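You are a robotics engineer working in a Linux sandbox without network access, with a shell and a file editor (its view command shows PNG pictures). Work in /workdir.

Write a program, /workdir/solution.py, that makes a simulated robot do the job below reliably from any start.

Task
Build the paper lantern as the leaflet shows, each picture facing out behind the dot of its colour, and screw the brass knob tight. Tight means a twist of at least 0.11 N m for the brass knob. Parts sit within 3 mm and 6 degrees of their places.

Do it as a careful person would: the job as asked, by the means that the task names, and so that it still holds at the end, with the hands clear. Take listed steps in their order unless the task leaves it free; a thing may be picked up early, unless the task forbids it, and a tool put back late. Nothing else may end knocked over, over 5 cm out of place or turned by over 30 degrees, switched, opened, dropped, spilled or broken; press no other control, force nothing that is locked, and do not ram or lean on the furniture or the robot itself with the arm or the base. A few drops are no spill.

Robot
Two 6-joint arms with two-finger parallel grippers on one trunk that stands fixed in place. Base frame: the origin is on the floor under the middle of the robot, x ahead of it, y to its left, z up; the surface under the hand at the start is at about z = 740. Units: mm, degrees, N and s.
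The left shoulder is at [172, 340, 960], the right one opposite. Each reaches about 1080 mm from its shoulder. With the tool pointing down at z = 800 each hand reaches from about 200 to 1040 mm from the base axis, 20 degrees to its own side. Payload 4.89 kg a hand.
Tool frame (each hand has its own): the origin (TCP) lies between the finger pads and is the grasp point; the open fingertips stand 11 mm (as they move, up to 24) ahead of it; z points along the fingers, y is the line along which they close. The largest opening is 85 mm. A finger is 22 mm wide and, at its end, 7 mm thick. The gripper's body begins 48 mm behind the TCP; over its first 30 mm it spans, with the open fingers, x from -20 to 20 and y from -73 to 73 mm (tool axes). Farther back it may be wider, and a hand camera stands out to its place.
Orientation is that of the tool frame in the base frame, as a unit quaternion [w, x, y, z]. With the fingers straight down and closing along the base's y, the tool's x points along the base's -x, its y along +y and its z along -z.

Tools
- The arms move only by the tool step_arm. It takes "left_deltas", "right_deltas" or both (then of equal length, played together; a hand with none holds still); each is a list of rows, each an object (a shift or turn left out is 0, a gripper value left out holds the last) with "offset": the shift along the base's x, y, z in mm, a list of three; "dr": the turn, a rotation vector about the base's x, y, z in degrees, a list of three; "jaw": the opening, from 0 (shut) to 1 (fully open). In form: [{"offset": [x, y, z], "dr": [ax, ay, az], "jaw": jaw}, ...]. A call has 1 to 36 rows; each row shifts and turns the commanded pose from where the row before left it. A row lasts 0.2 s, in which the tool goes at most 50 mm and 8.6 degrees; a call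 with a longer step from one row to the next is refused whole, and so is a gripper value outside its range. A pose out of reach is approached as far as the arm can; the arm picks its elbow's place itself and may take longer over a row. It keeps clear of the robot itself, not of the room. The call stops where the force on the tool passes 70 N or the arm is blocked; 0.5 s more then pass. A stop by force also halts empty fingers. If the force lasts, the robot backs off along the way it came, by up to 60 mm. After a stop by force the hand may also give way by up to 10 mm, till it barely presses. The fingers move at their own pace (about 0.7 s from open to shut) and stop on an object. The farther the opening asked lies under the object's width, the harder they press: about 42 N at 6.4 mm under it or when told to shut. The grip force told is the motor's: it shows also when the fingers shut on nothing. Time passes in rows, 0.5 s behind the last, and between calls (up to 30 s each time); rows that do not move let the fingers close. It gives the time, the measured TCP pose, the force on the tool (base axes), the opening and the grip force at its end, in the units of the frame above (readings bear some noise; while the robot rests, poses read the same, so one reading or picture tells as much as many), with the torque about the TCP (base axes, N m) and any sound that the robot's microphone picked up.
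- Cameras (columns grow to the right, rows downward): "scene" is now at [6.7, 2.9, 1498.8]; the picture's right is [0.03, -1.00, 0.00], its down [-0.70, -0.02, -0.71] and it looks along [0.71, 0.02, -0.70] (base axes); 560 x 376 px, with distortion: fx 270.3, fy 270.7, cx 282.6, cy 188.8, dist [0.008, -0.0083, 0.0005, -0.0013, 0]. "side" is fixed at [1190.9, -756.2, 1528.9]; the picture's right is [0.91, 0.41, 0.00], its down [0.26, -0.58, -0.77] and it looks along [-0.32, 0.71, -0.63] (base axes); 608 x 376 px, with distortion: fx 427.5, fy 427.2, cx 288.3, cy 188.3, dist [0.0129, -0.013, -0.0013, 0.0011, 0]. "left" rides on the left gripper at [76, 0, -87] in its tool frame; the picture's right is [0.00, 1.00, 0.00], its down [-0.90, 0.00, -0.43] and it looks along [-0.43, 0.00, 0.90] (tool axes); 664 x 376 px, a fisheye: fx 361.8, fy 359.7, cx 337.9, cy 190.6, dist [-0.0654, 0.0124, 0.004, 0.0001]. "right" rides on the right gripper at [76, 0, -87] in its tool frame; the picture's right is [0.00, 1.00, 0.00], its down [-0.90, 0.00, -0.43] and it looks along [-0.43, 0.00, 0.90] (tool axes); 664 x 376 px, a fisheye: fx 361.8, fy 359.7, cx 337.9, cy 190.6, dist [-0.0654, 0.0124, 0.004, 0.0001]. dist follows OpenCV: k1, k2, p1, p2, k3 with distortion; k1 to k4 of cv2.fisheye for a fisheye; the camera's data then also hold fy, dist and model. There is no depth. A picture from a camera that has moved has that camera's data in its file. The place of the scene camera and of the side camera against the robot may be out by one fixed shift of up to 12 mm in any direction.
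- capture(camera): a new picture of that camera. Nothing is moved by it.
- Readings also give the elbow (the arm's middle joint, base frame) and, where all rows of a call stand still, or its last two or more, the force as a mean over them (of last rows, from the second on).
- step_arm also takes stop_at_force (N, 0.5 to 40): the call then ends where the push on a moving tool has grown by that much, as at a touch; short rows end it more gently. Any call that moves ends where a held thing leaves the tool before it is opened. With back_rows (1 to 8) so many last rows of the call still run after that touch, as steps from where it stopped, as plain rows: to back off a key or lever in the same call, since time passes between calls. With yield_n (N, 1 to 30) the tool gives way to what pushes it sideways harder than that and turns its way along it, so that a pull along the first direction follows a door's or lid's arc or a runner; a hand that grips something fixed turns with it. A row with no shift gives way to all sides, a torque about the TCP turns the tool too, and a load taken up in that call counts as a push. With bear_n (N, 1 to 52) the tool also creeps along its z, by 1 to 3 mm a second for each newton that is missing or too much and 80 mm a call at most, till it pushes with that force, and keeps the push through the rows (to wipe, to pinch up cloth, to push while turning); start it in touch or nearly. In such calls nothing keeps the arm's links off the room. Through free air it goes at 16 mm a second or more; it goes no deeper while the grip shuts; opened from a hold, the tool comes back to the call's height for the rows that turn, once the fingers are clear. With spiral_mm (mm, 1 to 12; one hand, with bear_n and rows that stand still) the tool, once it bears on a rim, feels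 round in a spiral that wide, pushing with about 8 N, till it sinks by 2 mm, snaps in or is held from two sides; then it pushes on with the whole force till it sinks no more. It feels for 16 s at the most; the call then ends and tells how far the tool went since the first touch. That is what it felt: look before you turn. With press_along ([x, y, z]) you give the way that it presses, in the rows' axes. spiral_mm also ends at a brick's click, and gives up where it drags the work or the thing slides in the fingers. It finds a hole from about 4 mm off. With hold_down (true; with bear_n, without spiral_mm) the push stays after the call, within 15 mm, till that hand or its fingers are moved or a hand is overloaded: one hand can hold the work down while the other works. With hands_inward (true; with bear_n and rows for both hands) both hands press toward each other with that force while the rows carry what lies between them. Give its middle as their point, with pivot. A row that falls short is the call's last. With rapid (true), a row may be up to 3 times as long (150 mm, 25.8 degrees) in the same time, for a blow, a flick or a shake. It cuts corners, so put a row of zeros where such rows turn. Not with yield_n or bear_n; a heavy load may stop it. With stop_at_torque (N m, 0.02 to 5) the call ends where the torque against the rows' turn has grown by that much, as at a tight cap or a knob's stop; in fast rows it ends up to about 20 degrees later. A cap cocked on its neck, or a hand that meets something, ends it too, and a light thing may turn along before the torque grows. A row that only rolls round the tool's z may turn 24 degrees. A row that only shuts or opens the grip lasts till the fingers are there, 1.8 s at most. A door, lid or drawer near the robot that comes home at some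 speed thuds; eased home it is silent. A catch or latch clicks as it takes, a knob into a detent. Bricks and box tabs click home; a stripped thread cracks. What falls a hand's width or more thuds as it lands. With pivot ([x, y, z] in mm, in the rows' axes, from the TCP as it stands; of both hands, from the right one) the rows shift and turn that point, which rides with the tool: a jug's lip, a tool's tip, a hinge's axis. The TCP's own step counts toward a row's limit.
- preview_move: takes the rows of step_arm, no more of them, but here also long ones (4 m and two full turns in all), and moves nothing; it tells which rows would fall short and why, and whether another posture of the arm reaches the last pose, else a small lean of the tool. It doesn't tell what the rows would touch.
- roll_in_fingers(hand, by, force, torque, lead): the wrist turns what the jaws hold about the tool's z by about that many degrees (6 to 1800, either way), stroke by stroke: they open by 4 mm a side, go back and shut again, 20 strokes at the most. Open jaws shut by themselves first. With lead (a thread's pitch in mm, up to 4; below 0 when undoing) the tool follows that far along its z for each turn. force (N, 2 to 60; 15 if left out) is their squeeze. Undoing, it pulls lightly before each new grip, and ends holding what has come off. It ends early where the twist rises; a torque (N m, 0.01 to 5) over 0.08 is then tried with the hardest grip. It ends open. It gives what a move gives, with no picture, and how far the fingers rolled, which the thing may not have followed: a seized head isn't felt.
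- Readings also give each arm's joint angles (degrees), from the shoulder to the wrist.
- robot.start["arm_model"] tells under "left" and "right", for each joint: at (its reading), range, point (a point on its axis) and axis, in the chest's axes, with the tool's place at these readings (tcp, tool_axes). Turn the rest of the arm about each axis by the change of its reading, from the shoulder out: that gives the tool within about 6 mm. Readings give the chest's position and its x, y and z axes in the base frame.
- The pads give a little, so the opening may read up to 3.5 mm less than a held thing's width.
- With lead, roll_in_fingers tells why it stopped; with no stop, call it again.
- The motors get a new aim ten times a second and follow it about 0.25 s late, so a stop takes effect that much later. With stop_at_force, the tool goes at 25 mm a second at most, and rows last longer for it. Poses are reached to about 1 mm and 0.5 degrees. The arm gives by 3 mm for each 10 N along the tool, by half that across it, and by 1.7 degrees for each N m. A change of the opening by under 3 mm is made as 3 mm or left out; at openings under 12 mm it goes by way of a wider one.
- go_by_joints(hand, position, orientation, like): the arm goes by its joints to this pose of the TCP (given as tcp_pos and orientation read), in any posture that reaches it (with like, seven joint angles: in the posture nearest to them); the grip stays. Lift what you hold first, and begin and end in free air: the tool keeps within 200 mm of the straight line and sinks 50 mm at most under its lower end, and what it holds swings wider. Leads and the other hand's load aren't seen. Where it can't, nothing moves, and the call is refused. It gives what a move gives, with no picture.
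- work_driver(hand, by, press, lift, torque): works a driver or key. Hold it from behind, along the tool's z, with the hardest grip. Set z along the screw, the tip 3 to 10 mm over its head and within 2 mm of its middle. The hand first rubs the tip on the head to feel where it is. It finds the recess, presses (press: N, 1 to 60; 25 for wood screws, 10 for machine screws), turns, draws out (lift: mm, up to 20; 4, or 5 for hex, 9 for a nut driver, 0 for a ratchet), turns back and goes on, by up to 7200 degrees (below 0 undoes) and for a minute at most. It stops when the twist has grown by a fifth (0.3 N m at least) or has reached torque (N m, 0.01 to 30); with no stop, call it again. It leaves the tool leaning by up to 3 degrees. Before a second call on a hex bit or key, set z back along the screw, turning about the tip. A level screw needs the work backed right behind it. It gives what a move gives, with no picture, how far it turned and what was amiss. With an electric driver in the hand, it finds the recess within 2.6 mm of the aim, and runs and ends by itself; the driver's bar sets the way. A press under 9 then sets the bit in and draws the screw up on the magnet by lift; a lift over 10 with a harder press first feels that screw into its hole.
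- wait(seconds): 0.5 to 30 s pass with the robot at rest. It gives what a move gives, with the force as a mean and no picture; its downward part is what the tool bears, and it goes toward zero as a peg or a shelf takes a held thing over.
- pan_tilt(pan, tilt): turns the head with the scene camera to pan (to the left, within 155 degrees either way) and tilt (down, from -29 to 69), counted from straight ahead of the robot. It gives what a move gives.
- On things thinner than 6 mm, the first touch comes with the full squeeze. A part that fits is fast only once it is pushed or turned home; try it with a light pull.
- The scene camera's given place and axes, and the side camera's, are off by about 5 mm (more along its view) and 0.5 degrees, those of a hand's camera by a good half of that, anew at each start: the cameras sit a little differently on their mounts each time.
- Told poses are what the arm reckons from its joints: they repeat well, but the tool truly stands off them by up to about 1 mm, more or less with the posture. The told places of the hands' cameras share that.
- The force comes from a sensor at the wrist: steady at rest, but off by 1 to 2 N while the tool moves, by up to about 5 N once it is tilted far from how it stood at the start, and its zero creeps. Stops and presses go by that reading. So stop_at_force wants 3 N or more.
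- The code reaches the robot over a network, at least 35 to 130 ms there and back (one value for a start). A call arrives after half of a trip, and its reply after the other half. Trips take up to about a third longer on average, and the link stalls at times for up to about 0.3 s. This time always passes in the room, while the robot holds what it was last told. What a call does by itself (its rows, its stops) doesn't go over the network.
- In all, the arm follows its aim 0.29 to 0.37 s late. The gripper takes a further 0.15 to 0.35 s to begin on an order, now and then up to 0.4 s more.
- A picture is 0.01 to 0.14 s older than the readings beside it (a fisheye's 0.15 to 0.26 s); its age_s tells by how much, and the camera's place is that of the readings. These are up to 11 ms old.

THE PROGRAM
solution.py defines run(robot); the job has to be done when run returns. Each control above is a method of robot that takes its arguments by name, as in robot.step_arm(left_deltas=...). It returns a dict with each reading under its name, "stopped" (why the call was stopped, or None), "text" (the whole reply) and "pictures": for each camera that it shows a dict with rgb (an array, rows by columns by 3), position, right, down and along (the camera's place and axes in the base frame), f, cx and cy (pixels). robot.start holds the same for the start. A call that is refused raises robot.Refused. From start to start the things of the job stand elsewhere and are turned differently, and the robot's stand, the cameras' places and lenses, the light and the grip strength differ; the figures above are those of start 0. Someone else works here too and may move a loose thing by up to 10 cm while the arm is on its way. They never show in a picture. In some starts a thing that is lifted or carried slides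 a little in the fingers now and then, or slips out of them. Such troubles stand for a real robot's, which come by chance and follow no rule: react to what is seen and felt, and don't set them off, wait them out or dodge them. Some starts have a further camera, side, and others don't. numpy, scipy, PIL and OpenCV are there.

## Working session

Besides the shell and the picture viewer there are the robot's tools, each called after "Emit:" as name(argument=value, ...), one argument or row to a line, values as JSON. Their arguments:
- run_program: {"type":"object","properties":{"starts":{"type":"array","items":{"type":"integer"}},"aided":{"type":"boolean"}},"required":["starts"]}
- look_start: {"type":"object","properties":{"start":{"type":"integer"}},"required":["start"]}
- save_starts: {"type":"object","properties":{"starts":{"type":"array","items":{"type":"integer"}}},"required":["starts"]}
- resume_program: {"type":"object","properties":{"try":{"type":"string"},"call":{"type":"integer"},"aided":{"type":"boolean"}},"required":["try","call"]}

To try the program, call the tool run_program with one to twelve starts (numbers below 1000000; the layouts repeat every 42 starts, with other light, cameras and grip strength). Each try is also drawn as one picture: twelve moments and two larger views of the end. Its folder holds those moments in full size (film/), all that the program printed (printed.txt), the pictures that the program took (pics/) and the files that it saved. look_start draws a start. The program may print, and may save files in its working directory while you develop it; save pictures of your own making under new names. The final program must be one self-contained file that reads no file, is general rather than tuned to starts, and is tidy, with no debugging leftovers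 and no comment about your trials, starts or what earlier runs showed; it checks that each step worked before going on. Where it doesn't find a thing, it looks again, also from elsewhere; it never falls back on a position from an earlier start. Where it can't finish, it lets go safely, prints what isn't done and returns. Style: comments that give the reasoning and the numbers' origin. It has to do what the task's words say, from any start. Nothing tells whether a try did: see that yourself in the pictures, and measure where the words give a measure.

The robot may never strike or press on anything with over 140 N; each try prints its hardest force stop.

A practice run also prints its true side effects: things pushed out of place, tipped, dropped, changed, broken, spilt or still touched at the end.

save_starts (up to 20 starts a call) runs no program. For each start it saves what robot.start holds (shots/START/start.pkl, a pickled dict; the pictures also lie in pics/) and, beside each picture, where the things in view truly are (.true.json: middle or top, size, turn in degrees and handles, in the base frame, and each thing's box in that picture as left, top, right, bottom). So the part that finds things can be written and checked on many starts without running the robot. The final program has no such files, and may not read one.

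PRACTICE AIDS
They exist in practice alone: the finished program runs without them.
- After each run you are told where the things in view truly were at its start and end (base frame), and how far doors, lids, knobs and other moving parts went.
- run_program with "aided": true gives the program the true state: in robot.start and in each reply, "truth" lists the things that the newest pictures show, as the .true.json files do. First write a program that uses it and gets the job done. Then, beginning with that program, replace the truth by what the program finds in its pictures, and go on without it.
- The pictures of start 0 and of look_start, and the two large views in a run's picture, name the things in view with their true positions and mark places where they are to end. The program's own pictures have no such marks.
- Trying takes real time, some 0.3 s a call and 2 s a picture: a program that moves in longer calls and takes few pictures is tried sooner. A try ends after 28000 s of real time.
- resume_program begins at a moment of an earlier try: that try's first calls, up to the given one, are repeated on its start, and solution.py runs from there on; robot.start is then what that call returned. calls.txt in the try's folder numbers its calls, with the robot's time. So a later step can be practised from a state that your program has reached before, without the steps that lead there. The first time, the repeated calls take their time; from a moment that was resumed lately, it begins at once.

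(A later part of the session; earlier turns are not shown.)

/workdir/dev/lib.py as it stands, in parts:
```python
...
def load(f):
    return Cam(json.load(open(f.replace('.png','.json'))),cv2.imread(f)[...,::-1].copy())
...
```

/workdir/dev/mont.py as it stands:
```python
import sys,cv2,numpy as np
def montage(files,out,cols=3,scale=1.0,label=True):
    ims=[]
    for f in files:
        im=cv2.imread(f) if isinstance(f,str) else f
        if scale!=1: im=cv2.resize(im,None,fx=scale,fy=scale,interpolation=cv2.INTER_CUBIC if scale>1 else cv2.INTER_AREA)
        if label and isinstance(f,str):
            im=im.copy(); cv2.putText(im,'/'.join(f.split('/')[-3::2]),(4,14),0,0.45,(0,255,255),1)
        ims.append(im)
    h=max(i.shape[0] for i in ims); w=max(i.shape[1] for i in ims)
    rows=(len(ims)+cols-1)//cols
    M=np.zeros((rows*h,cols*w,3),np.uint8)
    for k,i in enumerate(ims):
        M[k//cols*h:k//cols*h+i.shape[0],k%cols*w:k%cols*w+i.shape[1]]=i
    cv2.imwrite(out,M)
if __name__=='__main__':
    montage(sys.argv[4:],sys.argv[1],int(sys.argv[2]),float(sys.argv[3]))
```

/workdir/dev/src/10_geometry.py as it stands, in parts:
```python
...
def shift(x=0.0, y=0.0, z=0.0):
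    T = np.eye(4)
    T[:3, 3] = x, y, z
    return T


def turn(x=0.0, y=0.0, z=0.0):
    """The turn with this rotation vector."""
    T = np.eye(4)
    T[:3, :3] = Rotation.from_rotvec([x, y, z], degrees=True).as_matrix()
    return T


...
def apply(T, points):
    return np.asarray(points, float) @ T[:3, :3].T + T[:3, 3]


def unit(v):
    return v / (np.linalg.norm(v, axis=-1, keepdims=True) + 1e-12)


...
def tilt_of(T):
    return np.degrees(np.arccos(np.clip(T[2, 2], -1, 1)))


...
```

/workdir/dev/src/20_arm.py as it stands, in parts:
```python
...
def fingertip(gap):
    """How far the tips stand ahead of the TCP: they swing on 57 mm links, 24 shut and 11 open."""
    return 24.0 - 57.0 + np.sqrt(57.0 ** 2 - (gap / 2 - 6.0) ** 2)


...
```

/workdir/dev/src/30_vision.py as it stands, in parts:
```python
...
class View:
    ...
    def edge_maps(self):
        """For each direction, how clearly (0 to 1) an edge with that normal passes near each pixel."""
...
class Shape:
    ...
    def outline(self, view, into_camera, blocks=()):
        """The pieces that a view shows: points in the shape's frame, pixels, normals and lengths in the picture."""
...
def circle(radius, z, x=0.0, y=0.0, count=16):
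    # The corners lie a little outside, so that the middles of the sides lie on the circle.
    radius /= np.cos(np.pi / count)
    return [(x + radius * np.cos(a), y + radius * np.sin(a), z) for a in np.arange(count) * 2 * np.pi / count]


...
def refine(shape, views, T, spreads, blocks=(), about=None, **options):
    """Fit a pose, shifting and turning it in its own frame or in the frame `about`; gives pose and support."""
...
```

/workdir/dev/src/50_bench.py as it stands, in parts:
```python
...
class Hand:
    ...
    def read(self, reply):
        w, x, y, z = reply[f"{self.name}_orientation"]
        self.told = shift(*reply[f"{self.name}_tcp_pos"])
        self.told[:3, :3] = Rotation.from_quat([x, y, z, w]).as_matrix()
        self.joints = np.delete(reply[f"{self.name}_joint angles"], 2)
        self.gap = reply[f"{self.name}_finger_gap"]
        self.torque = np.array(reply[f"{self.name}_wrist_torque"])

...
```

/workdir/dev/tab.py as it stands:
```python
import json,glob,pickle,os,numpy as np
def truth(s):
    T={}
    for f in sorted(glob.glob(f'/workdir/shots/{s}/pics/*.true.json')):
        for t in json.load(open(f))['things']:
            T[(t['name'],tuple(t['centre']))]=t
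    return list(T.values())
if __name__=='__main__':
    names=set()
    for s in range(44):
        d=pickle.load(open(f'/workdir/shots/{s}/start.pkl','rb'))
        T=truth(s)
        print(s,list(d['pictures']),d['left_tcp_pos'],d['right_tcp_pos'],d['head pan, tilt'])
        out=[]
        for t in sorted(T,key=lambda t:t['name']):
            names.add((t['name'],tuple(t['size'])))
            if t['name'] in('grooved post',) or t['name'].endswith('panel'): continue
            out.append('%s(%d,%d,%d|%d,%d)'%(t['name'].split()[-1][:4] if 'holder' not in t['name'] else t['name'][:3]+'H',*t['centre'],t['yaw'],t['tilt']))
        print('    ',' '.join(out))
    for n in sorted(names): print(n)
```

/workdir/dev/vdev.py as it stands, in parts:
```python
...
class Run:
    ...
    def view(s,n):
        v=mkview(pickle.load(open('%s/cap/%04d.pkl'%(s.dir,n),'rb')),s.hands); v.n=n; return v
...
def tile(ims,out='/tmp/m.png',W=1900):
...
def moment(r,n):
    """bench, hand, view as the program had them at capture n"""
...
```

```bash
cd /workdir/dev; cat t_plan.py vdev.py mom.py; ls /workdir /workdir/runs /workdir/dev
```

```text
"""Dry run of the whole build on true layouts: no pictures, no physics; checks reach, paths and gaps."""
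exec(open('/workdir/dev/vdev.py').read())
from tab import truth
import json
class FR:
    class Refused(Exception): pass
BASES=json.load(open('/workdir/dev/bases.json'))
def world(s):
    fr=FR(); fr.start=pickle.load(open(f'/workdir/shots/{s}/start.pkl','rb')); b=Bench(fr); T=truth(s)
    P=np.array([t['centre'] for t in T if t['name'].endswith('post')]); d=np.linalg.svd(P-P.mean(0))[2][0]
    x,y=BASES[str(s)]; B=standing(x,y,TABLE,90 if P[0,1]>y else -90); b.things.append(Thing(BASE,B))
    H=Thing(POST_HOLDER,standing(*P.mean(0)[:2],TABLE,np.degrees(np.arctan2(d[1],d[0]))-90)); b.things.append(H); holders=[H]
    for t in T:
        if t['name'].endswith('panel') and t['name'].split()[0] in('red','green'):
            holders.append(Thing(PANEL_HOLDER,true_pose(t)@shift(54,0,-6))); holders[-1].pose[2,3]=TABLE; b.things.append(holders[-1])
    slots=[p for h in holders for p in slots_of(h)]
    for t in T:
        for k,K in KINDS.items():
            if t['name'].endswith(k) and 'holder' not in k and k!='base':
                th=Thing(K,true_pose(t)); b.things.append(th)
                if K in (POST,PANEL): th.place=min(slots,key=lambda p:apart(p.pose,th.pose)[0])._replace(pose=th.pose)
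                if K is PANEL: th.name=t['name'].split()[0]+' panel'
    if not b.all(LEAFLET): b.things.append(Thing(LEAFLET,B@shift(0,360,0)))
    b.walls=[(B@shift(k*780,0,0),np.array([100,900,900]),False) for k in (1,-1)]
    for h in b.hands: h.told=h.parking; h.joints=h.arm.joints(h.pose); h.gap=85
    dots={c:turn(z=a-90) for c,a in (('green',180),('purple',270),('red',90),('yellow',0))}
    return b,dots
OUT=[]; ST=dict(rows=0)
def play(s,rows,**o):
    b=ST['b']; ST['rows']+=len(rows)+5
    for r in rows:
        T=s.told.copy(); T=turn(*r.get('dr',(0,0,0)))@T; T[:3,3]=s.told[:3,3]+r.get('offset',np.zeros(3))
        lim=3 if o.get('rapid') else 1
        assert np.linalg.norm(r.get('offset',0))<=50*lim and np.linalg.norm(r.get('dr',0))<=8.6*lim,r
        q=s.arm.joints(T,4.5)
        if q is None: OUT.append('!!range%s'%np.round(s.arm.joints(T,999) if s.arm.joints(T,999) is not None else s.joints*1000)); q=s.joints
        if np.abs(q-s.joints).max()>30: OUT.append('!!jump')
        s.told,s.joints=T,q
        if 'jaw' in r: s.gap=max(r['jaw']*OPEN,ST['w'])
        if s.load: s.load.pose=s.pose@inv(s.grip)
        if ST.get('trav'):
            B=s.arm.balls(q,s.balls()); G=b.room(s,s.load).gaps(B)[0]; g=G.min()
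            if np.linalg.norm(r.get('offset',np.zeros(3))[:2])>3:
                ST['gap']=min(ST['gap'],g)
                if g<5: OUT.append('<%d:%.0f@%s>'%(G.argmin(),g,np.round(B[0,G.argmin()])))
        if o.get('stop_at_torque'):
            ST['turned']+=np.linalg.norm(r['dr'])
            if ST['turned']>2160: s.torque=np.array([0,0,.2]); return 'torque'
def feel(s,T,step,force):
    T=T.copy(); hit=False
    if s.load and ST.get('goal') is not None:
        low=ST['goal'][2,3]-(T@inv(s.grip))[2,3]
        if low>0: T[2,3]+=low; hit=True
    s.play(s.rows([T],step,2.0)); return hit
Hand.play=play; Hand.feel=feel; Hand.look=lambda s:None
confirm=measure_grip=look_at_lantern=lambda *a:None
follow=lambda *a:True
def wrap(n,pre=None,post=None,owner=None):
    f=getattr(owner,n) if owner else globals()[n]
    def g(*a,**k):
        if pre: pre(*a,**k)
        r=f(*a,**k)
        if post: post(r,*a,**k)
        return r
    setattr(owner,n,g) if owner else globals().update({n:g})
wrap('take',lambda b,t,p:(ST.update(w=t.kind.width,goal=None),OUT.append('%s:%s%d%s'%(t.name[:2],p.hand.name[0],round(np.degrees(np.arcsin(-p.grip[2,0]))),'' if p.place.entry and p.place.pose[2,3]>TABLE+7.5 or t.kind is POST and p.place.supports[0].kind is BASE else '*'))))
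wrap('put',lambda b,h,p,g:ST.update(goal=g))
wrap('wrist_stroke',None,lambda r,*a:(ST.update(w=24.8),OUT.append('screw:%s%d/%d'%(r[0].name[0],round(180-tilt_of(r[1][0])),7.5*(len(r[1])-1)))))
wrap('travel',lambda *a:ST.update(trav=1),lambda *a:ST.update(trav=0),Bench)
def recover(b,h,t,trouble,o): raise trouble
if __name__=='__main__':
    for s in (map(int,sys.argv[1:]) if sys.argv[1:] else range(42)):
        b,dots=world(s); OUT.clear(); t0=time.time(); ST.update(b=b,rows=0,gap=99,turned=0,w=0)
        try: build(b,dots,[]); [b.park(h) for h in b.hands]
        except Trouble as e: OUT.append('!!'+str(e))
        print(s,'%d,%d'%tuple(b.things[0].pose[:2,3]),' '.join(OUT),'gap %.0f rows %d %.0fs'%(ST['gap'],ST['rows'],time.time()-t0),flush=True)
import sys,glob,pickle,time,os
sys.path.insert(0,'/workdir/dev')
for _f in sorted(glob.glob('/workdir/dev/src/[1-8]*.py')): exec(compile(open(_f).read(),_f,'exec'))
from mont import montage
np.set_printoptions(precision=2,suppress=True,linewidth=170)
class FakeHand:
    def __init__(s,name): s.name=name; s.camera_error=np.eye(4); s.correction=np.eye(4); s.arm_error=np.eye(4)
def mkview(d,hands):
    h=hands[d['camera']]; r=d['reading']; q=r[h.name+'_orientation']
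    h.told=h.pose=shift(*r[h.name+'_tcp_pos']); h.pose[:3,:3]=Rotation.from_quat([*q[1:],q[0]]).as_matrix(); h.gap=r[h.name+'_finger_gap']
    v=View(d['pic'],h); v.truth=d['truth']; return v
class Run:
    def __init__(s,pat):
        s.dir=glob.glob('/workdir/runs/*'+pat)[0]; s.name=os.path.basename(s.dir); s.hands={n:FakeHand(n) for n in('left','right')}
        if os.path.exists(s.dir+'/info.pkl'):
            s.info=pickle.load(open(s.dir+'/info.pkl','rb')); s.things=s.info['things']
        if os.path.exists(s.dir+'/cal.pkl'):
            for n,e in pickle.load(open(s.dir+'/cal.pkl','rb')).items(): s.hands[n].camera_error=e
    def view(s,n):
        v=mkview(pickle.load(open('%s/cap/%04d.pkl'%(s.dir,n),'rb')),s.hands); v.n=n; return v
    def views(s,*tags,hand=None):
        out=[]
        for n,t in s.info['tags'].items():
            if any(t.startswith(k) or (k.startswith('*') and k[1:] in t and not t.startswith('side')) for k in tags):
                v=s.view(n); v.tag=t
                if hand in (None,v.hand.name): out.append(v)
        return out
    def true(s,name): return [t for t in s.things if t['name'].endswith(name)]
def true_pose(t):
    if 'knob' in t['name'] and t['tilt']>45: return standing(*t['centre'][:2],751.2,t['yaw']+36)@turn(y=103)@turn(z=180)@shift(z=-16.5)
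    return standing(*t['centre'][:2],t['foot_top_z'][0],t['yaw'])
def draw(view,items,zoom=3,pad=25,blocks=()):
    pts=[]
    for shape,T in items:
        _,px,nr,ln=shape.outline(view,inv(view.pose)@T,blocks); pts.append((px,nr,ln))
    allp=np.concatenate([p[0] for p in pts]+[np.zeros((0,2))])
    if not len(allp): allp=np.array([[0,0],view.size])
    lo=np.maximum(allp.min(0)-pad,0).astype(int); hi=np.minimum(allp.max(0)+pad,view.size).astype(int)
    im=cv2.resize(view.rgb[lo[1]:hi[1],lo[0]:hi[0],::-1].astype(np.uint8),None,fx=zoom,fy=zoom,interpolation=cv2.INTER_CUBIC)
    for px,nr,ln in pts:
        for p in px:
            q=(p-lo+0.5)*zoom-0.5; cv2.circle(im,(int(q[0]*16),int(q[1]*16)),14,(255,255,0),-1,cv2.LINE_AA,4)
    return im
def tile(ims,out='/tmp/m.png',W=1900):
    rows=[[]]
    for im in ims:
        if rows[-1] and sum(i.shape[1] for i in rows[-1])+im.shape[1]>W: rows.append([])
        rows[-1].append(im[:,:W])
    H=sum(max(i.shape[0] for i in r) for r in rows); o=np.zeros((H,max(sum(i.shape[1] for i in r) for r in rows),3),np.uint8); y=0
    for r in rows:
        x=0
        for i in r: o[y:y+i.shape[0],x:x+i.shape[1]]=i; x+=i.shape[1]
        y+=max(i.shape[0] for i in r)
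    cv2.imwrite(out,o)
RUNS=[os.path.basename(p) for p in sorted(glob.glob('/workdir/runs/019_*')+glob.glob('/workdir/runs/020_*'))]
KINDS={k.name:k for k in (BASE,LEAFLET,POST,PANEL,FRAME,LID,LYING_KNOB,CANDLE,CHIMNEY,POST_HOLDER,PANEL_HOLDER)}
SHAPES={n:k.shape for n,k in KINDS.items()}
def blocks_of(kind,T): return [(T@B,h) for B,h in kind.shape.blocks]
KN={k:v for k,v in list(globals().items()) if isinstance(v,Kind)}
class FB(Bench):
    def __init__(s): s.things=[]; s.unknown=[]; s.walls=[]
def moment(r,n):
    """bench, hand, view as the program had them at capture n"""
    d=pickle.load(open('%s/cap/%04d.state'%(r.dir,n),'rb')); b=FB(); b.things=[Thing(KN[k],p) for k,p,*_ in d['things']]; b.walls=d['walls']
    for t,(k,p,nm,pp,e,s) in zip(b.things,d['things']): t.name=nm; t.place=Place(pp,e,tuple(b.things[i] for i in s))
    b.hands=list(r.hands.values())
    for h,c,k,l,a in zip(b.hands,d['cam'],d['corr'],d['load'],d.get('arm',[np.eye(4)]*2)):
        h.arm_error=a; h.camera_error=c; h.correction=k; h.load=None
        if l: h.load,h.grip=b.things[l[0]],l[1]
    v=r.view(n); v.hand.pose=v.hand.correction@v.hand.arm_error@v.hand.told
    return b,v.hand,v
def overlay(b,v,zoom=1.4,kinds=None):
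    im=cv2.resize(v.rgb[...,::-1].astype(np.uint8),None,fx=zoom,fy=zoom,interpolation=cv2.INTER_CUBIC)
    for t in b.things:
        if kinds and t.kind not in kinds: continue
        for p in t.kind.shape.outline(v,inv(v.pose)@t.pose,b.blocks(t))[1]:
            q=(p+0.5)*zoom-0.5; cv2.circle(im,(int(q[0]*16),int(q[1]*16)),12,(255,0,255),-1,cv2.LINE_AA,4)
    cv2.putText(im,str(v.n),(3,14),0,.5,(0,255,255)); return im
def six(D): return '(%.1f %.1f %.1f|%.1f %.1f %.1f)'%(*D[:3,3],*rotvec(D))
exec(open('/workdir/dev/vdev.py').read())
r=Run(sys.argv[1]); z=float(sys.argv[2])
tile([overlay(b,v,z) for n in sys.argv[3:] for b,h,v in [moment(r,int(n))]])
/workdir:
dev
pics
runs
shots
solution.py
start0

/workdir/dev:
__pycache__
bases.json
bases.py
cal.py
caps.py
cfg.json
collect.py
devtools.py
dims.py
exp_common.py
hooks.py
kin0.py
lib.py
main.py
mom.py
mont.py
pr.sh
rect1.py
show.py
src
t_class.py
t_find.py
t_kin.py
t_plan.py
t_reach.py
tab.py
top0.py
top1.py
vdev.py

/workdir/runs:
002_start1
005_start10
006_start10
007_start1
008_start1
009_start1
010_start1
011_start1
012_start1
013_start1
014_start1
015_start1
016_start1
017_start1
018_start1
018_start45
019_start100
019_start166
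019_start77
019_start94
020_start126
020_start138
020_start150
020_start157
020_start160
020_start165
020_start178
020_start208
021_start1
022_start1
022_start52
023_start37
023_start54
023_start77
023_start82
```

```bash
cd /workdir/runs; for d in 020_* 023_*; do echo $d $(ls $d/cap/*.pkl | head -1 | xargs stat -c %y | cut -c12-19) $(ls $d/cap/*.pkl | tail -1 | xargs stat -c %y | cut -c12-19) $(tail -1 $d/printed.txt 2>/dev/null); done; cat ../dev/devtools.py; free -m; df -h /workdir | tail -1; ls 023_start54 | head -30
```

```text
020_start126 04:41:55 04:45:16
020_start138 04:41:54 04:45:50
020_start150 04:41:24 04:45:08
020_start157 04:41:21 04:45:11
020_start160 04:41:58 04:45:39
020_start165 04:41:24 04:44:48
020_start178 04:41:57 04:45:22
020_start208 04:41:23 04:44:47
023_start37 07:21:32 07:42:29 calls 375 clock 891 real 2015 cpu 40
023_start54 07:21:34 07:55:50 calls 403 clock 860 real 2089 cpu 45
023_start77 07:21:32 07:24:18 calls 57 clock 150 real 204 cpu 25
023_start82 07:21:33 07:45:32 calls 479 clock 1077 real 2596 cpu 46
"""Development-only wrapper: logs calls and keeps pictures with the readings beside them."""
import pickle, time, numpy as np, json, os
class Logged:
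    def __init__(s,robot,verbose=True):
        s._r=robot; s.start=robot.start; s.Refused=robot.Refused; s.n=0; s.last=robot.start; s.truth={}; s.verbose=verbose; s.t0=time.time()
        os.makedirs('cap',exist_ok=True); s._truth(robot.start)
        s.log=open('log.txt','w')
    def _truth(s,r):
        s.seen=r.get('truth') or []
    def __getattr__(s,name):
        f=getattr(s._r,name)
        def call(**kw):
            r=f(**kw); s.n+=1; s._truth(r)
            if name=='capture':
                pickle.dump(dict(pic=r['pictures'][kw['camera']],camera=kw['camera'],reading={k:v for k,v in s.last.items() if k not in('pictures','text','arm_model')},truth=r.get('truth')),open('cap/%04d.pkl'%s.n,'wb'))
                line='#%d capture %s'%(s.n,kw['camera'])
            else:
                s.last=r
                h='left' if ('left_deltas' in kw or kw.get('hand')=='left') else 'right'
                opts={k:(v if not k.endswith('deltas') else '%d rows'%len(v)) for k,v in kw.items()}
                extra=[f'{k}:{v}' for k,v in r.items() if not k.startswith(('left','right','chest','head','text','clock','pictures','truth','stopped','stops so far'))]
                line='#%d t=%.0f %s %s -> %s F%s T%s gap %s/%s %s %s'%(s.n,r['clock'],name if name!='step_arm' else '',' '.join(f'{k}={v}' for k,v in opts.items()),r[h+'_tcp_pos'],r[h+'_ft_force'],r[h+'_wrist_torque'],r[h+'_finger_gap'],r[h+'_grip_force'],(r['stopped'] or '').replace('the force on the tool changed by as much as was asked','TOUCH').split('; the commanded')[0],' '.join(extra))
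            if s.verbose: print(line)
            else: s.log.write(line+'\n'); s.log.flush()
            return r
        return call
               total        used        free      shared  buff/cache   available
Mem:            3984         277        3802          13          58        3707
Swap:              0           0           0
/dev/vda        252G  2.5G   79G   3% /
calls.txt
cap
film.png
log.txt
printed.txt
solution.py
state_0051.pkl
state_0073.pkl
state_0074.pkl
state_0075.pkl
state_0093.pkl
state_0111.pkl
state_0129.pkl
state_0147.pkl
state_0171.pkl
state_0189.pkl
```

```bash
cd /workdir/dev; python mom.py 023_start54 1.4 157 201 209 2>&1 | tail -3; grep -v '^#' ../runs/023_start54/log.txt | grep -v 'tip err' | grep -E 'grip |choose' | cut -c1-170 | head -30
```

```text
== choose frame [1053.4 -128.9  740. ] later right lean 35 cost 9.4 [825. 150. 740.] 5.9s
== choose frame [1053.5 -128.   740. ] later right lean 35 cost 9.7 [825. 150. 740.] 6.1s
   grip frame (-0.1 0.6 -0.9|-0.4 0.1 -0.4) sup 0.93 0.93 T[top d[-0.2  0.4  0.1] yaw -136.0/134 tilt 0/0.5]
== choose frame [825. 150. 740.] later left lean 5 cost 1.7 SEAT 0.8s
== choose lid [538.6 272.6 740. ] later left lean 10 cost 1.5 SEAT 0.3s
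== choose knob [644.8 -30.1 754.9] later right lean -68 cost 4.2 SEAT 0.3s
== choose candle [669.5 198.4 740. ]  right lean 0 cost 0.8 SEAT 0.9s
   grip candle (-0.1 -0.2 -0.2|-0.2 0.0 0.0) sup 0.94 0.94 T[battery d[ 0.9  0.8 -0.5] yaw 6.0/-20 tilt 0/0.5]
== choose chimney [1014.7  145.   740. ]  left lean 25 cost 2.3 SEAT 0.2s
   grip chimney (-0.2 0.8 0.1|-0.1 -0.1 0.0) sup 0.88 0.88 T[frosted d[ 0.3  0.9 -0. ] yaw -89.0/0 tilt 0/0.3]
== choose post [928.3 393.6 747. ]  left lean 25 cost 3.5 SEAT 0.2s
   grip post (0.4 -0.3 0.1|-0.0 0.3 -0.3) sup 0.87 0.82 T[grooved d[ 0.4  0.3 -0.6] yaw 90.0/90 tilt 0/0.2]
== choose post [837.1 351.6 747. ]  left lean 15 cost 2.7 SEAT 0.2s
   grip post (0.2 -0.4 0.3|0.1 -0.3 -0.1) sup 0.78 0.78 T[grooved d[ 0.4  1.1 -0.5] yaw 180.0/-180 tilt 0/0.4]
== choose post [792.1 328.6 747. ]  left lean 10 cost 0.8 SEAT 0.1s
   grip post (-2.7 0.7 -6.2|-0.1 0.3 -0.2) sup 0.74 0.81 T[grooved d[-1.6  0.2  2.3] yaw 0.0/0 tilt 1/0.3]
   grip post (-0.1 -0.4 -0.3|-0.1 0.1 0.0) sup 0.83 0.83 T[grooved d[-0.7  0.9  2.3] yaw 0.0/0 tilt 1/0.1]
== choose post [884.5 373.6 747. ]  left lean 0 cost 0.8 SEAT 0.1s
   grip post (0.7 0.5 -2.1|-0.1 -0.4 -0.0) sup 0.62 0.83 T[grooved d[ 0.2  0.2 -0.8] yaw -90.0/-90 tilt 0/0.1]
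== choose green panel [ 914.8 -491.1  746. ]  right lean 0 cost 1.2 SEAT 0.1s
   grip green panel (0.3 0.2 -0.2|-0.0 -0.0 -0.1) sup 0.80 0.79 T[green d[1.3 0.8 3.4] yaw -90.0/-90 tilt 0/0.4]
   grip green panel (0.2 0.2 -0.1|0.1 -0.0 0.1) sup 0.76 0.75 T[green d[1.2 1.1 2.5] yaw -90.0/-90 tilt 0/0.3]
   grip green panel (0.3 0.3 -0.2|0.1 0.1 -0.0) sup 0.75 0.75 T[green d[1.  0.8 2.5] yaw -89.0/-89 tilt 0/0.2]
   grip green panel (1.1 -0.6 0.1|-0.7 -0.6 -0.0) sup 0.74 0.72 T[green d[1.6 1.2 5.1] yaw -90.0/-90 tilt 1/0.6]
   grip green panel (4.2 -0.0 1.3|0.0 -0.6 0.3) sup 0.71 0.83 T[green d[ 1.  -0.   5.7] yaw -89.0/-89 tilt 1/0.5]
   grip green panel (0.2 0.4 0.2|0.3 -0.1 0.2) sup 0.91 0.85 T[green d[ 0.8 -0.5  4.5] yaw -92.0/-92 tilt 1/0.3]
   grip green panel (-0.6 0.7 0.1|0.4 0.3 -0.4) sup 0.74 0.77 T[green d[ 0.7  2.4 14.3] yaw 67.0/67 tilt 1/0.7]
   grip green panel (0.3 0.4 -0.1|0.2 -0.1 -0.1) sup 0.71 0.69 T[green d[ 1.3  2.  13.9] yaw 67.0/66 tilt 0/0.1]
   grip green panel (-1.1 -0.8 -0.3|-0.2 0.8 0.2) sup 0.78 0.77 T[green d[1.4 2.3 7.5] yaw 67.0/67 tilt 0/0.9]
   grip green panel (-10.7 -0.4 2.2|-0.2 5.6 -0.5) sup 0.67 0.74 T[green d[-1.  -2.3  9.2] yaw 66.0/66 tilt 1/5.8]
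```

View /tmp/m.png

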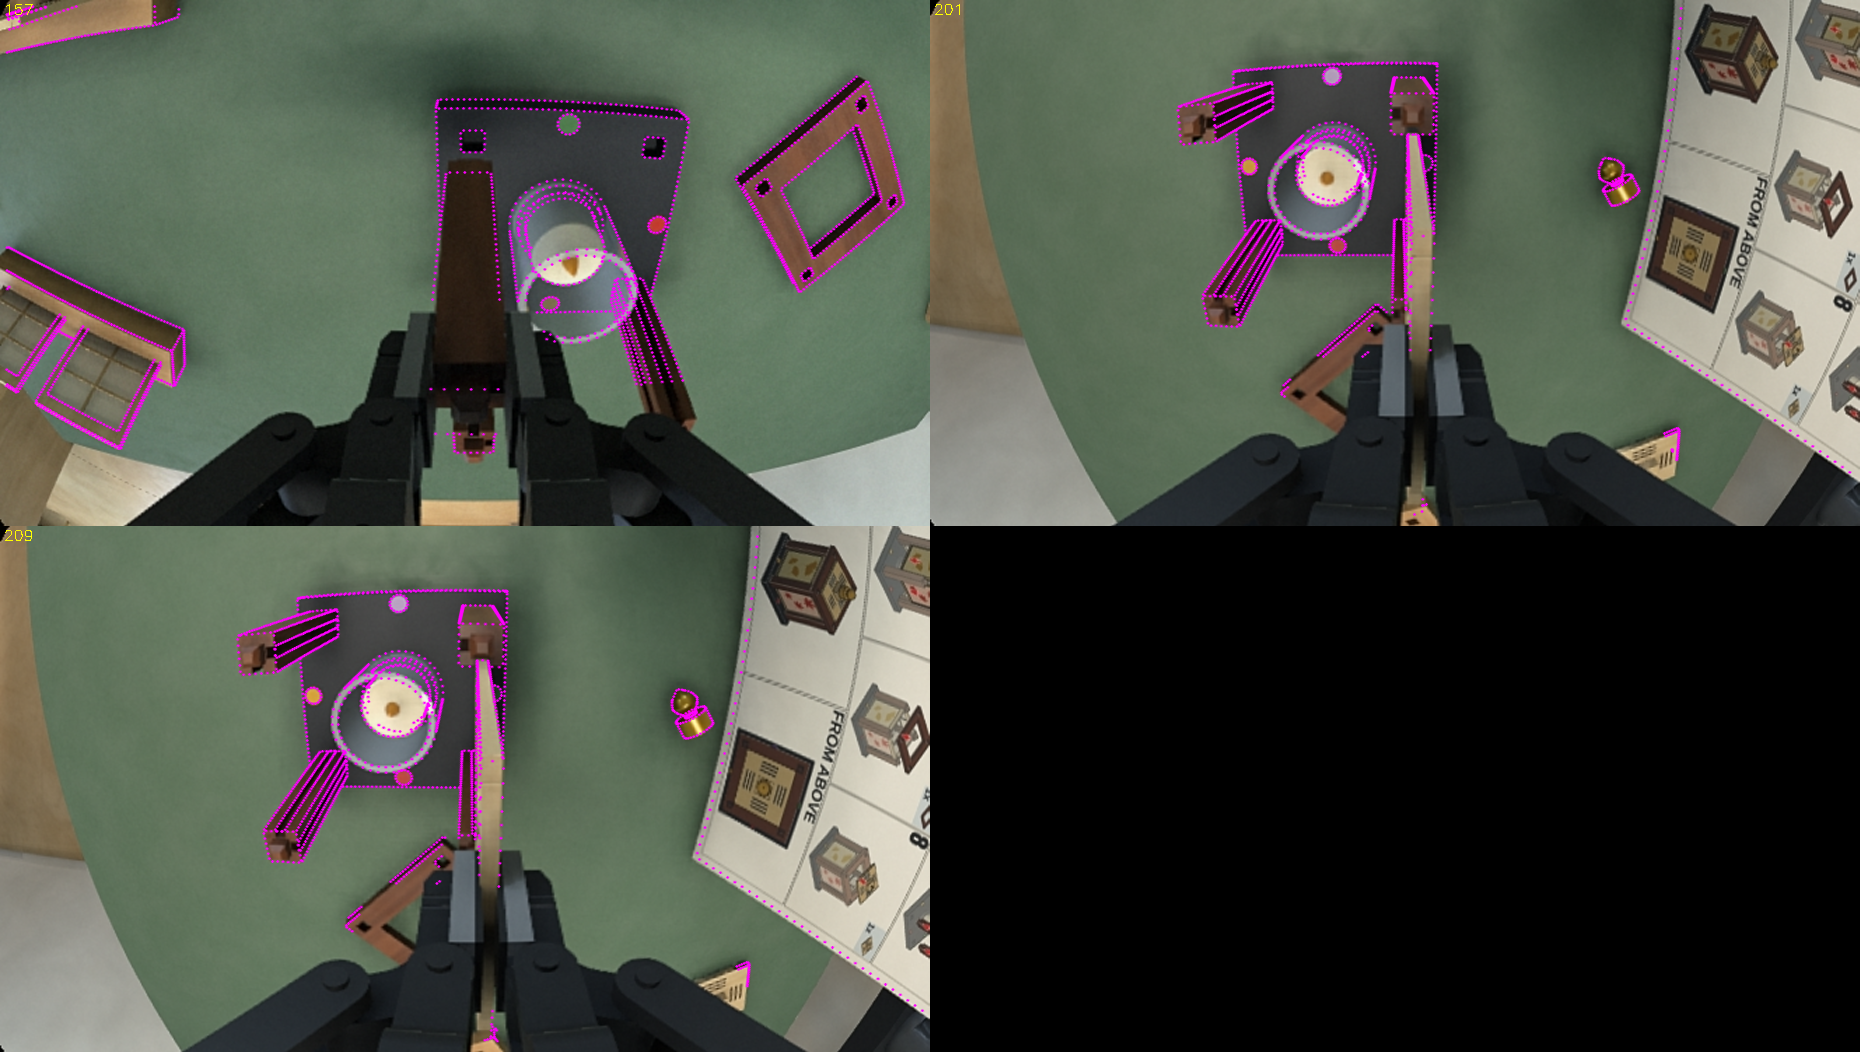

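```bash
cd /workdir/dev; cat > t_grip.py <<'EOF'
"""measure_grip on saved hover pictures, with the believed grip spoiled as by a slide."""
exec(open('/workdir/dev/vdev.py').read())
if os.path.exists('/tmp/patch.py'): exec(open('/tmp/patch.py').read())
H={'post':65,'panel':53.8,'frame':5.2,'lid':17.5,'knob':16.5,'candle':25,'chimney':33}
def cases(runs):
    for name in runs:
        r=Run(name); last=None
        for f in sorted(glob.glob(r.dir+'/cap/*.state')):
            n=int(f[-10:-6]); d=pickle.load(open(f,'rb'))
            if any(d['load']) and not (name=='023_start54' and n>210):
                key=[l[0] for l in d['load'] if l]
                if key!=last or name=='023_start54': yield r,n
                last=key
            else: last=None
def err(v,thing):
    c=[t for t in v.truth if t['name'].endswith(thing.kind.name)]
    if not c: return np.full(3,np.nan)
    p=apply(thing.pose,(0,0,H[thing.kind.name])); t=min(c,key=lambda t:np.linalg.norm(t['centre']-p)); return p-t['centre']
if __name__=='__main__':
  for r,n in cases(sys.argv[1:] or ['023_start54','023_start37','023_start82','022_start52']):
    out=[]; t0=time.time()
    for drop,ang in ((0,0),(3,0),(7,0),(11,0),(4,3),(5,-6)):
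        b,h,v=moment(r,n); t=h.load; t.pose=h.pose@inv(h.grip); pads=h.pose@shift(z=fingertip(h.gap)-9)
        t.pose=shift(z=drop)@pads@turn(y=ang)@inv(pads)@t.pose; h.grip=inv(t.pose)@h.pose
        measure_grip(b,h,v)
        if not out: ref=t.pose; e=err(v,t); out.append('z%5.1f xy%4.1f'%(e[2],np.hypot(*e[:2])))
        else:
            D=inv(ref)@t.pose; bad=np.hypot(*D[:2,3])>0.8 or abs(D[2,3])>2 or tilt_of(D)>1.5
            out.append('%s%4.1f %4.1f %3.1f'%('*' if bad else ' ',np.hypot(*D[:2,3]),D[2,3],tilt_of(D)))
    print(r.name[-7:],n,'%-7s %3d'%(t.kind.name,np.degrees(np.arcsin(-h.grip[2,0]))),'|'.join(out),'%.1f'%((time.time()-t0)/6))
EOF
cat > /tmp/patch.py <<'EOF'
SLIDES=np.array(list(itertools.product(np.arange(-2,15.1,0.5),np.arange(-2,2.1,0.5),np.arange(-12,12.1,0.4))))
def measure_grip(bench, hand, view):
    thing, blocks = hand.load, bench.blocks(hand.load)
    shape, pads = thing.kind.shape, hand.pose @ shift(z=fingertip(hand.gap) - 9)
    spreads=[0.7, 0.5, 0.7, 0.7, 1, 0.7]
    pose, _ = refine(shape, [view], thing.pose, [0,0.5,0,0.7,0,0.7], blocks, pads)
    for _ in range(1):
        points, pixels, normals, lengths = shape.outline(view, inv(view.pose) @ pose, blocks)
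        points=apply(pose,points); weights=lengths*normals[:,1]**2
        direction = np.round(np.arctan2(normals[:, 1], normals[:, 0]) * DIRECTIONS / np.pi).astype(int)%DIRECTIONS
        best=(-9,)
        level=unit(np.cross(pads[:3,1],UP))
        moves=np.array(list(itertools.product(np.arange(-2,15.1,0.5),np.arange(-2,2.1,0.5))))
        offs=-moves[:,:1]*UP+moves[:,1:]*level
        for a in np.arange(-12,12.1,0.4):
            T=pads@turn(y=a)@inv(pads)
            px=view.pixels(apply(T,points)+offs[:,None])
            u,v=np.clip(px+0.5,0,view.size-1).astype(int).transpose(2,0,1)
            score=view.edge_maps[direction,v,u].astype(float)@weights/weights.sum()
            score*=1-0.008*abs(moves[:,0])-0.03*abs(moves[:,1])-0.015*abs(a)
            k=score.argmax()
            if score[k]>best[0]: best=score[k],shift(*offs[k])@T@pose
        pose=best[1]
    pose, support = refine(shape, [view], pose, spreads, blocks, pads)
    if support > 0.45:
        thing.pose, hand.grip = pose, inv(pose) @ hand.pose
EOF
OMP_NUM_THREADS=1 python t_grip.py 023_start54 023_start37 > /tmp/a.txt 2>&1 & OMP_NUM_THREADS=1 python t_grip.py 023_start82 022_start52 > /tmp/b.txt 2>&1; wait; cat /tmp/a.txt /tmp/b.txt
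```

```text
start54 67 frame    34 z  0.1 xy 0.5|  0.4  0.1 0.1|  0.5 -0.1 0.2|  0.4 -0.1 0.2|  0.1  0.0 0.0|  0.4 -0.1 0.2 0.5
start54 85 candle   -4 z -0.7 xy 1.3|  0.0  0.0 0.1|  0.0 -0.0 0.1|  0.0 -0.0 0.2|* 0.3 -0.3 2.9|* 0.1  1.0 4.4 0.1
start54 104 chimney  24 z  0.0 xy 1.0|  0.0 -0.0 0.0|  0.0 -0.0 0.0|  0.0  0.0 0.0|  0.1  0.0 0.0|  0.4 -0.2 0.0 0.2
start54 121 post     31 z -1.7 xy 3.9|  0.0  0.1 0.1|  0.2 -0.3 0.3|*10.4  2.2 5.9|  0.1  0.1 0.1|  0.2 -0.4 0.5 0.3
start54 139 post     16 z -1.1 xy 1.2|* 0.1  4.1 0.4|* 2.3  3.8 0.8|* 9.2 13.6 6.1|* 2.2  3.6 0.9|  0.0 -0.1 0.0 0.3
start54 157 post     11 z -0.2 xy 0.3|  0.2  0.8 0.3|  0.2  0.8 0.3|* 3.7  7.8 1.8|  0.0  0.0 0.0|  0.4 -0.4 0.3 0.2
start54 162 post     10 z  2.3 xy 1.1|  0.1 -0.9 0.3|  0.5  1.7 0.6|  0.0  0.0 0.0|  0.1  0.1 0.0|  0.2 -0.5 0.2 0.2
start54 181 post      0 z -0.6 xy 0.4|  0.1 -0.3 0.1|  0.0 -0.0 0.0|  0.0  0.0 0.0|  0.0  0.0 0.0|  0.3 -0.0 0.3 0.2
start54 201 panel     1 z  4.6 xy 1.4|* 3.5  4.3 2.5|* 2.9  6.7 2.9|* 3.0  6.7 2.9|* 0.9  4.1 0.7|* 3.5  4.2 2.5 0.3
start54 209 panel     1 z  4.1 xy 1.6|* 1.9  3.2 1.6|* 1.4  5.7 1.9|* 0.6  9.5 2.4|* 0.9  4.1 0.7|* 1.4  5.6 1.9 0.3
start37 64 lid      22 z  0.0 xy 0.3|  0.1 -0.0 0.1|  0.0 -0.0 0.1|  0.0 -0.0 0.2|  0.4  0.0 0.5|* 1.4  0.4 2.4 0.5
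start37 81 candle   -4 z -0.7 xy 1.7|  0.1 -0.0 0.2|  0.1 -0.0 0.2|  0.2 -0.3 0.4|* 0.2 -0.3 2.4|* 0.4  0.5 4.1 0.1
start37 99 chimney   9 z  0.7 xy 0.2|  0.1 -0.1 0.0|  0.1 -0.0 0.0|  0.1 -0.0 0.0|  0.0 -0.0 0.0|  0.1 -0.1 0.0 0.3
start37 116 post      0 z -1.3 xy 0.4|  0.0  0.0 0.0|  0.0 -0.0 0.0|  0.1  0.4 0.1|  0.2  0.7 0.2|  0.1 -0.0 0.1 0.2
start37 139 post      4 z -0.3 xy 0.2|  0.0 -0.0 0.0|  0.0  0.0 0.0|  0.0 -0.0 0.0|  0.1  0.3 0.1|  0.2 -0.5 0.1 0.3
start37 157 post      0 z -1.1 xy 0.8|  0.0 -0.0 0.0|  0.0 -0.0 0.0|  0.0 -0.0 0.0|  0.1  0.1 0.0|  0.2 -0.4 0.1 0.2
start37 175 post      0 z -1.1 xy 0.8|  0.0 -0.0 0.0|  0.0 -0.0 0.0|  0.0 -0.0 0.0|  0.2  0.7 0.2|  0.0 -0.0 0.0 0.2
start37 194 panel     9 z  1.7 xy 1.6|  0.3  0.3 0.0|* 3.8  7.7 3.8|* 3.4  8.1 3.5|  0.0 -0.0 0.0|  0.0 -0.0 0.0 0.2
start37 213 panel     0 z -0.6 xy 0.6|  0.0  0.0 0.0|  0.1  0.8 0.1|  0.2  0.8 0.1|* 5.8  2.7 2.2|  0.1  0.8 0.1 0.2
start37 233 panel     0 z -0.3 xy 0.9|  0.0  0.0 0.0|  0.0  0.0 0.0|  0.2  0.7 0.0|* 4.7  2.4 1.8|* 0.3  2.4 0.3 0.2
start37 252 panel    19 z -0.1 xy 0.9|  0.0 -0.0 0.0|  0.2 -0.0 0.0|  0.2 -0.0 0.0|  0.3 -0.3 0.0|  0.0 -0.0 0.0 0.2
start37 272 frame     4 z -0.0 xy 0.5|  0.2  0.2 0.6|  0.0  0.0 0.1|  0.0  0.0 0.0|  0.0  0.0 0.1|  0.0  0.0 0.0 0.5
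start37 291 lid      -1 z  0.4 xy 0.1|  0.1 -0.0 0.1|  0.0 -0.0 0.1|  0.3 -0.4 0.3|  0.1  0.0 0.1|* 0.9 -1.2 1.1 0.5
start37 308 knob    -68 z  1.1 xy 0.6|  0.0  0.0 0.0|  0.4  1.2 1.0|  0.1  0.4 0.4|* 0.2  0.5 1.7|  0.4  0.4 0.5 0.2
start82 68 knob    -74 z  0.4 xy 1.4|  0.1  0.0 0.1|  0.1  0.1 0.4|  0.5  0.3 0.3|  0.2  0.2 0.8|* 0.6 -0.2 2.4 0.2
start82 85 candle    1 z  0.8 xy 1.1|  0.0 -0.0 0.3|  0.0 -0.0 0.1|  0.0 -0.0 0.4|* 0.4 -0.1 2.7|* 0.2  0.5 3.2 0.1
start82 103 chimney  14 z  0.7 xy 0.6|  0.0 -0.0 0.0|  0.0  0.0 0.0|  0.0  0.0 0.0|  0.0  0.0 0.0|  0.0  0.0 0.0 0.2
start82 123 post     37 z -1.2 xy 6.1|  0.6  0.3 0.6|  0.6  0.3 1.0|  0.7  0.2 1.4|  0.1  0.0 0.1|*11.5  2.3 6.0 0.3
start82 141 post     15 z -0.9 xy 0.2|  0.0 -0.0 0.0|  0.0  0.0 0.0|* 6.8 11.9 4.2|  0.1  0.0 0.0|  0.1 -0.4 0.3 0.3
start82 158 post     10 z -1.2 xy 0.6|  0.0 -0.0 0.0|  0.0 -0.0 0.0|  0.0 -0.0 0.0|* 3.9  6.7 3.1|  0.2 -0.4 0.2 0.3
start82 177 post     10 z -0.5 xy 0.4|  0.0 -0.0 0.0|  0.0 -0.0 0.0|  0.0  0.0 0.0|  0.1  0.3 0.1|  0.2 -0.5 0.2 0.2
start82 195 post     25 z -0.6 xy 0.3|  0.0 -0.0 0.0|  0.1 -0.1 0.1|  0.1 -0.1 0.1|  0.1  0.1 0.1|  0.2 -0.3 0.3 0.2
start82 215 panel     4 z -0.5 xy 0.8|* 0.4  2.6 0.4|* 0.4  2.6 0.4|* 0.4  2.6 0.4|* 0.5  2.6 0.4|  0.0 -0.0 0.0 0.2
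start82 234 panel     4 z -0.2 xy 0.8|  0.1  0.3 0.0|  0.0  0.0 0.0|  0.1  0.0 0.0|  0.2  0.4 0.0|  0.3 -0.4 0.0 0.2
start82 253 panel    15 z  0.8 xy 0.5|  0.0  0.0 0.0|  0.0  0.0 0.0|  0.1 -0.0 0.0|  0.3 -0.4 0.0|  0.1 -0.0 0.0 0.2
start82 272 panel     5 z  0.1 xy 0.8|  0.0  0.0 0.0|  0.1  0.0 0.0|  0.1 -0.0 0.0|  0.2  0.3 0.0|  0.3 -0.4 0.1 0.2
start82 289 panel    50 z  0.1 xy 1.8|  0.6  0.3 0.4|  0.6  0.3 0.4|  0.1  0.0 0.0|* 7.1 -3.5 5.3|  0.4 -0.0 0.0 0.3
start82 309 frame    30 z  0.3 xy 0.6|* 1.0  0.5 0.5|  0.6  0.2 0.3|  0.5  0.2 0.3|  0.7  0.3 0.4|  0.7  0.3 0.4 0.5
start82 326 lid       4 z  0.0 xy 0.3|  0.1 -0.0 0.0|  0.0  0.0 0.1|  0.0  0.0 0.2|  0.2  0.3 0.2|  0.3 -0.4 0.3 0.5
start82 345 knob    -67 z -0.9 xy 1.9|  0.1 -0.0 0.1|  0.5  0.9 0.2|  0.4  1.1 0.6|  0.6  2.0 1.4|* 1.2  2.3 0.2 0.2
start52 65 knob    -75 z  0.6 xy 0.5|  0.1 -0.0 0.3|  0.1 -0.0 0.3|  0.1 -0.0 0.2|* 0.6  0.1 1.7|* 0.3 -0.2 2.2 0.2
start52 82 candle   -2 z -0.1 xy 1.1|  0.3  0.1 1.3|  0.1  0.0 0.3|  0.1  0.1 0.1|  0.3  0.0 1.3|* 0.2  0.4 2.6 0.1
start52 101 chimney   0 z  0.5 xy 0.3|  0.1  0.1 0.0|  0.1  0.1 0.0|  0.1  0.1 0.0|  0.2  0.1 0.1|  0.1  0.1 0.1 0.3
start52 119 post      2 z -0.1 xy 2.0|* 4.4  0.4 2.2|* 4.6 -0.1 2.1|* 4.6 -0.1 2.1|  0.1 -0.5 0.2|  0.5 -1.6 0.4 0.3
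start52 137 post      0 z -1.4 xy 1.3|  0.2 -0.5 0.1|  0.2 -0.4 0.1|  0.1 -0.4 0.2|  0.1  0.0 0.1|* 4.1  0.4 2.1 0.3
start52 155 post      0 z -0.5 xy 0.6|  0.3  1.3 0.3|  0.3  1.0 0.3|  0.3  1.0 0.3|  0.2 -0.4 0.2|  0.2 -0.1 0.2 0.2
start52 173 post      5 z -1.7 xy 0.8|  0.0 -0.0 0.0|  0.0  0.0 0.0|  0.0  0.0 0.0|  0.2  0.7 0.2|  0.1  0.0 0.2 0.2
start52 193 panel     1 z -2.8 xy 0.6|  0.1 -0.0 0.1|* 2.9  3.8 2.0|* 2.9  3.8 2.0|  0.1  0.0 0.0|* 1.6  9.3 0.3 0.3
start52 212 panel     0 z -3.9 xy 0.8|  0.2 -0.0 0.1|* 2.7  4.2 2.0|* 2.7  4.2 2.0|  0.2  0.4 0.1|* 2.7  4.2 2.0 0.2
start52 231 panel     0 z  1.1 xy 0.2|  0.0 -0.0 0.0|  0.8 -1.8 0.0|  0.8 -1.9 0.1|  0.4 -0.4 0.1|  0.8 -2.0 0.1 0.3
start52 250 panel     0 z -0.4 xy 1.1|  0.1  0.0 0.1|  0.3  1.7 0.2|  0.2  1.8 0.2|* 2.2  0.9 0.9|  0.3  1.2 0.1 0.3
start52 269 frame     4 z -0.1 xy 0.6|  0.2  0.2 0.4|  0.1  0.2 0.3|  0.1  0.1 0.1|  0.2  0.3 0.5|  0.1  0.2 0.4 0.5
start52 287 lid       0 z -0.1 xy 1.3|  0.0  0.0 0.1|  0.0 -0.0 0.0|  0.0 -0.0 0.0|  0.2  0.2 0.4|  0.5 -0.6 0.7 0.5
start52 304 knob    -67 z -0.0 xy 1.3|  0.1  0.0 0.2|  0.1  0.0 0.2|  0.1  0.5 0.8|* 0.2  0.6 1.9|  0.4  0.8 0.5 0.2
```

```bash
cd /workdir/dev; cat > /tmp/z.py <<'EOF'
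import sys; A=sys.argv[1:]; sys.argv=sys.argv[:1]; __name__='x'
exec(open('/workdir/dev/t_grip.py').read())
ims=[]
for a in A:
    name,n=a.split(':'); r=Run(name); b,h,v=moment(r,int(n)); t=h.load; t.pose=h.pose@inv(h.grip)
    T=shift(*-err(v,t))@t.pose
    z=2.6; x0,x1,y0,y1=292,385,40,376
    im=np.clip(255*(v.rgb[y0:y1,x0:x1,::-1]/255)**0.6,0,255).astype(np.uint8); im=cv2.resize(im,None,fx=z,fy=z,interpolation=cv2.INTER_CUBIC)
    for p in t.kind.shape.outline(v,inv(v.pose)@T,b.blocks(t))[1]:
        q=(p-[x0,y0]+0.5)*z-0.5; cv2.circle(im,(int(q[0]*16),int(q[1]*16)),12,(255,0,255),-1,cv2.LINE_AA,4)
    cv2.putText(im,a[-8:],(3,14),0,.5,(0,255,255)); ims.append(im)
tile(ims,W=2000)
EOF
python /tmp/z.py 023_start54:121 023_start82:123 022_start52:119 023_start54:157 022_start52:193 023_start54:201 023_start82:215 023_start82:289
```

```text
(no output)
```

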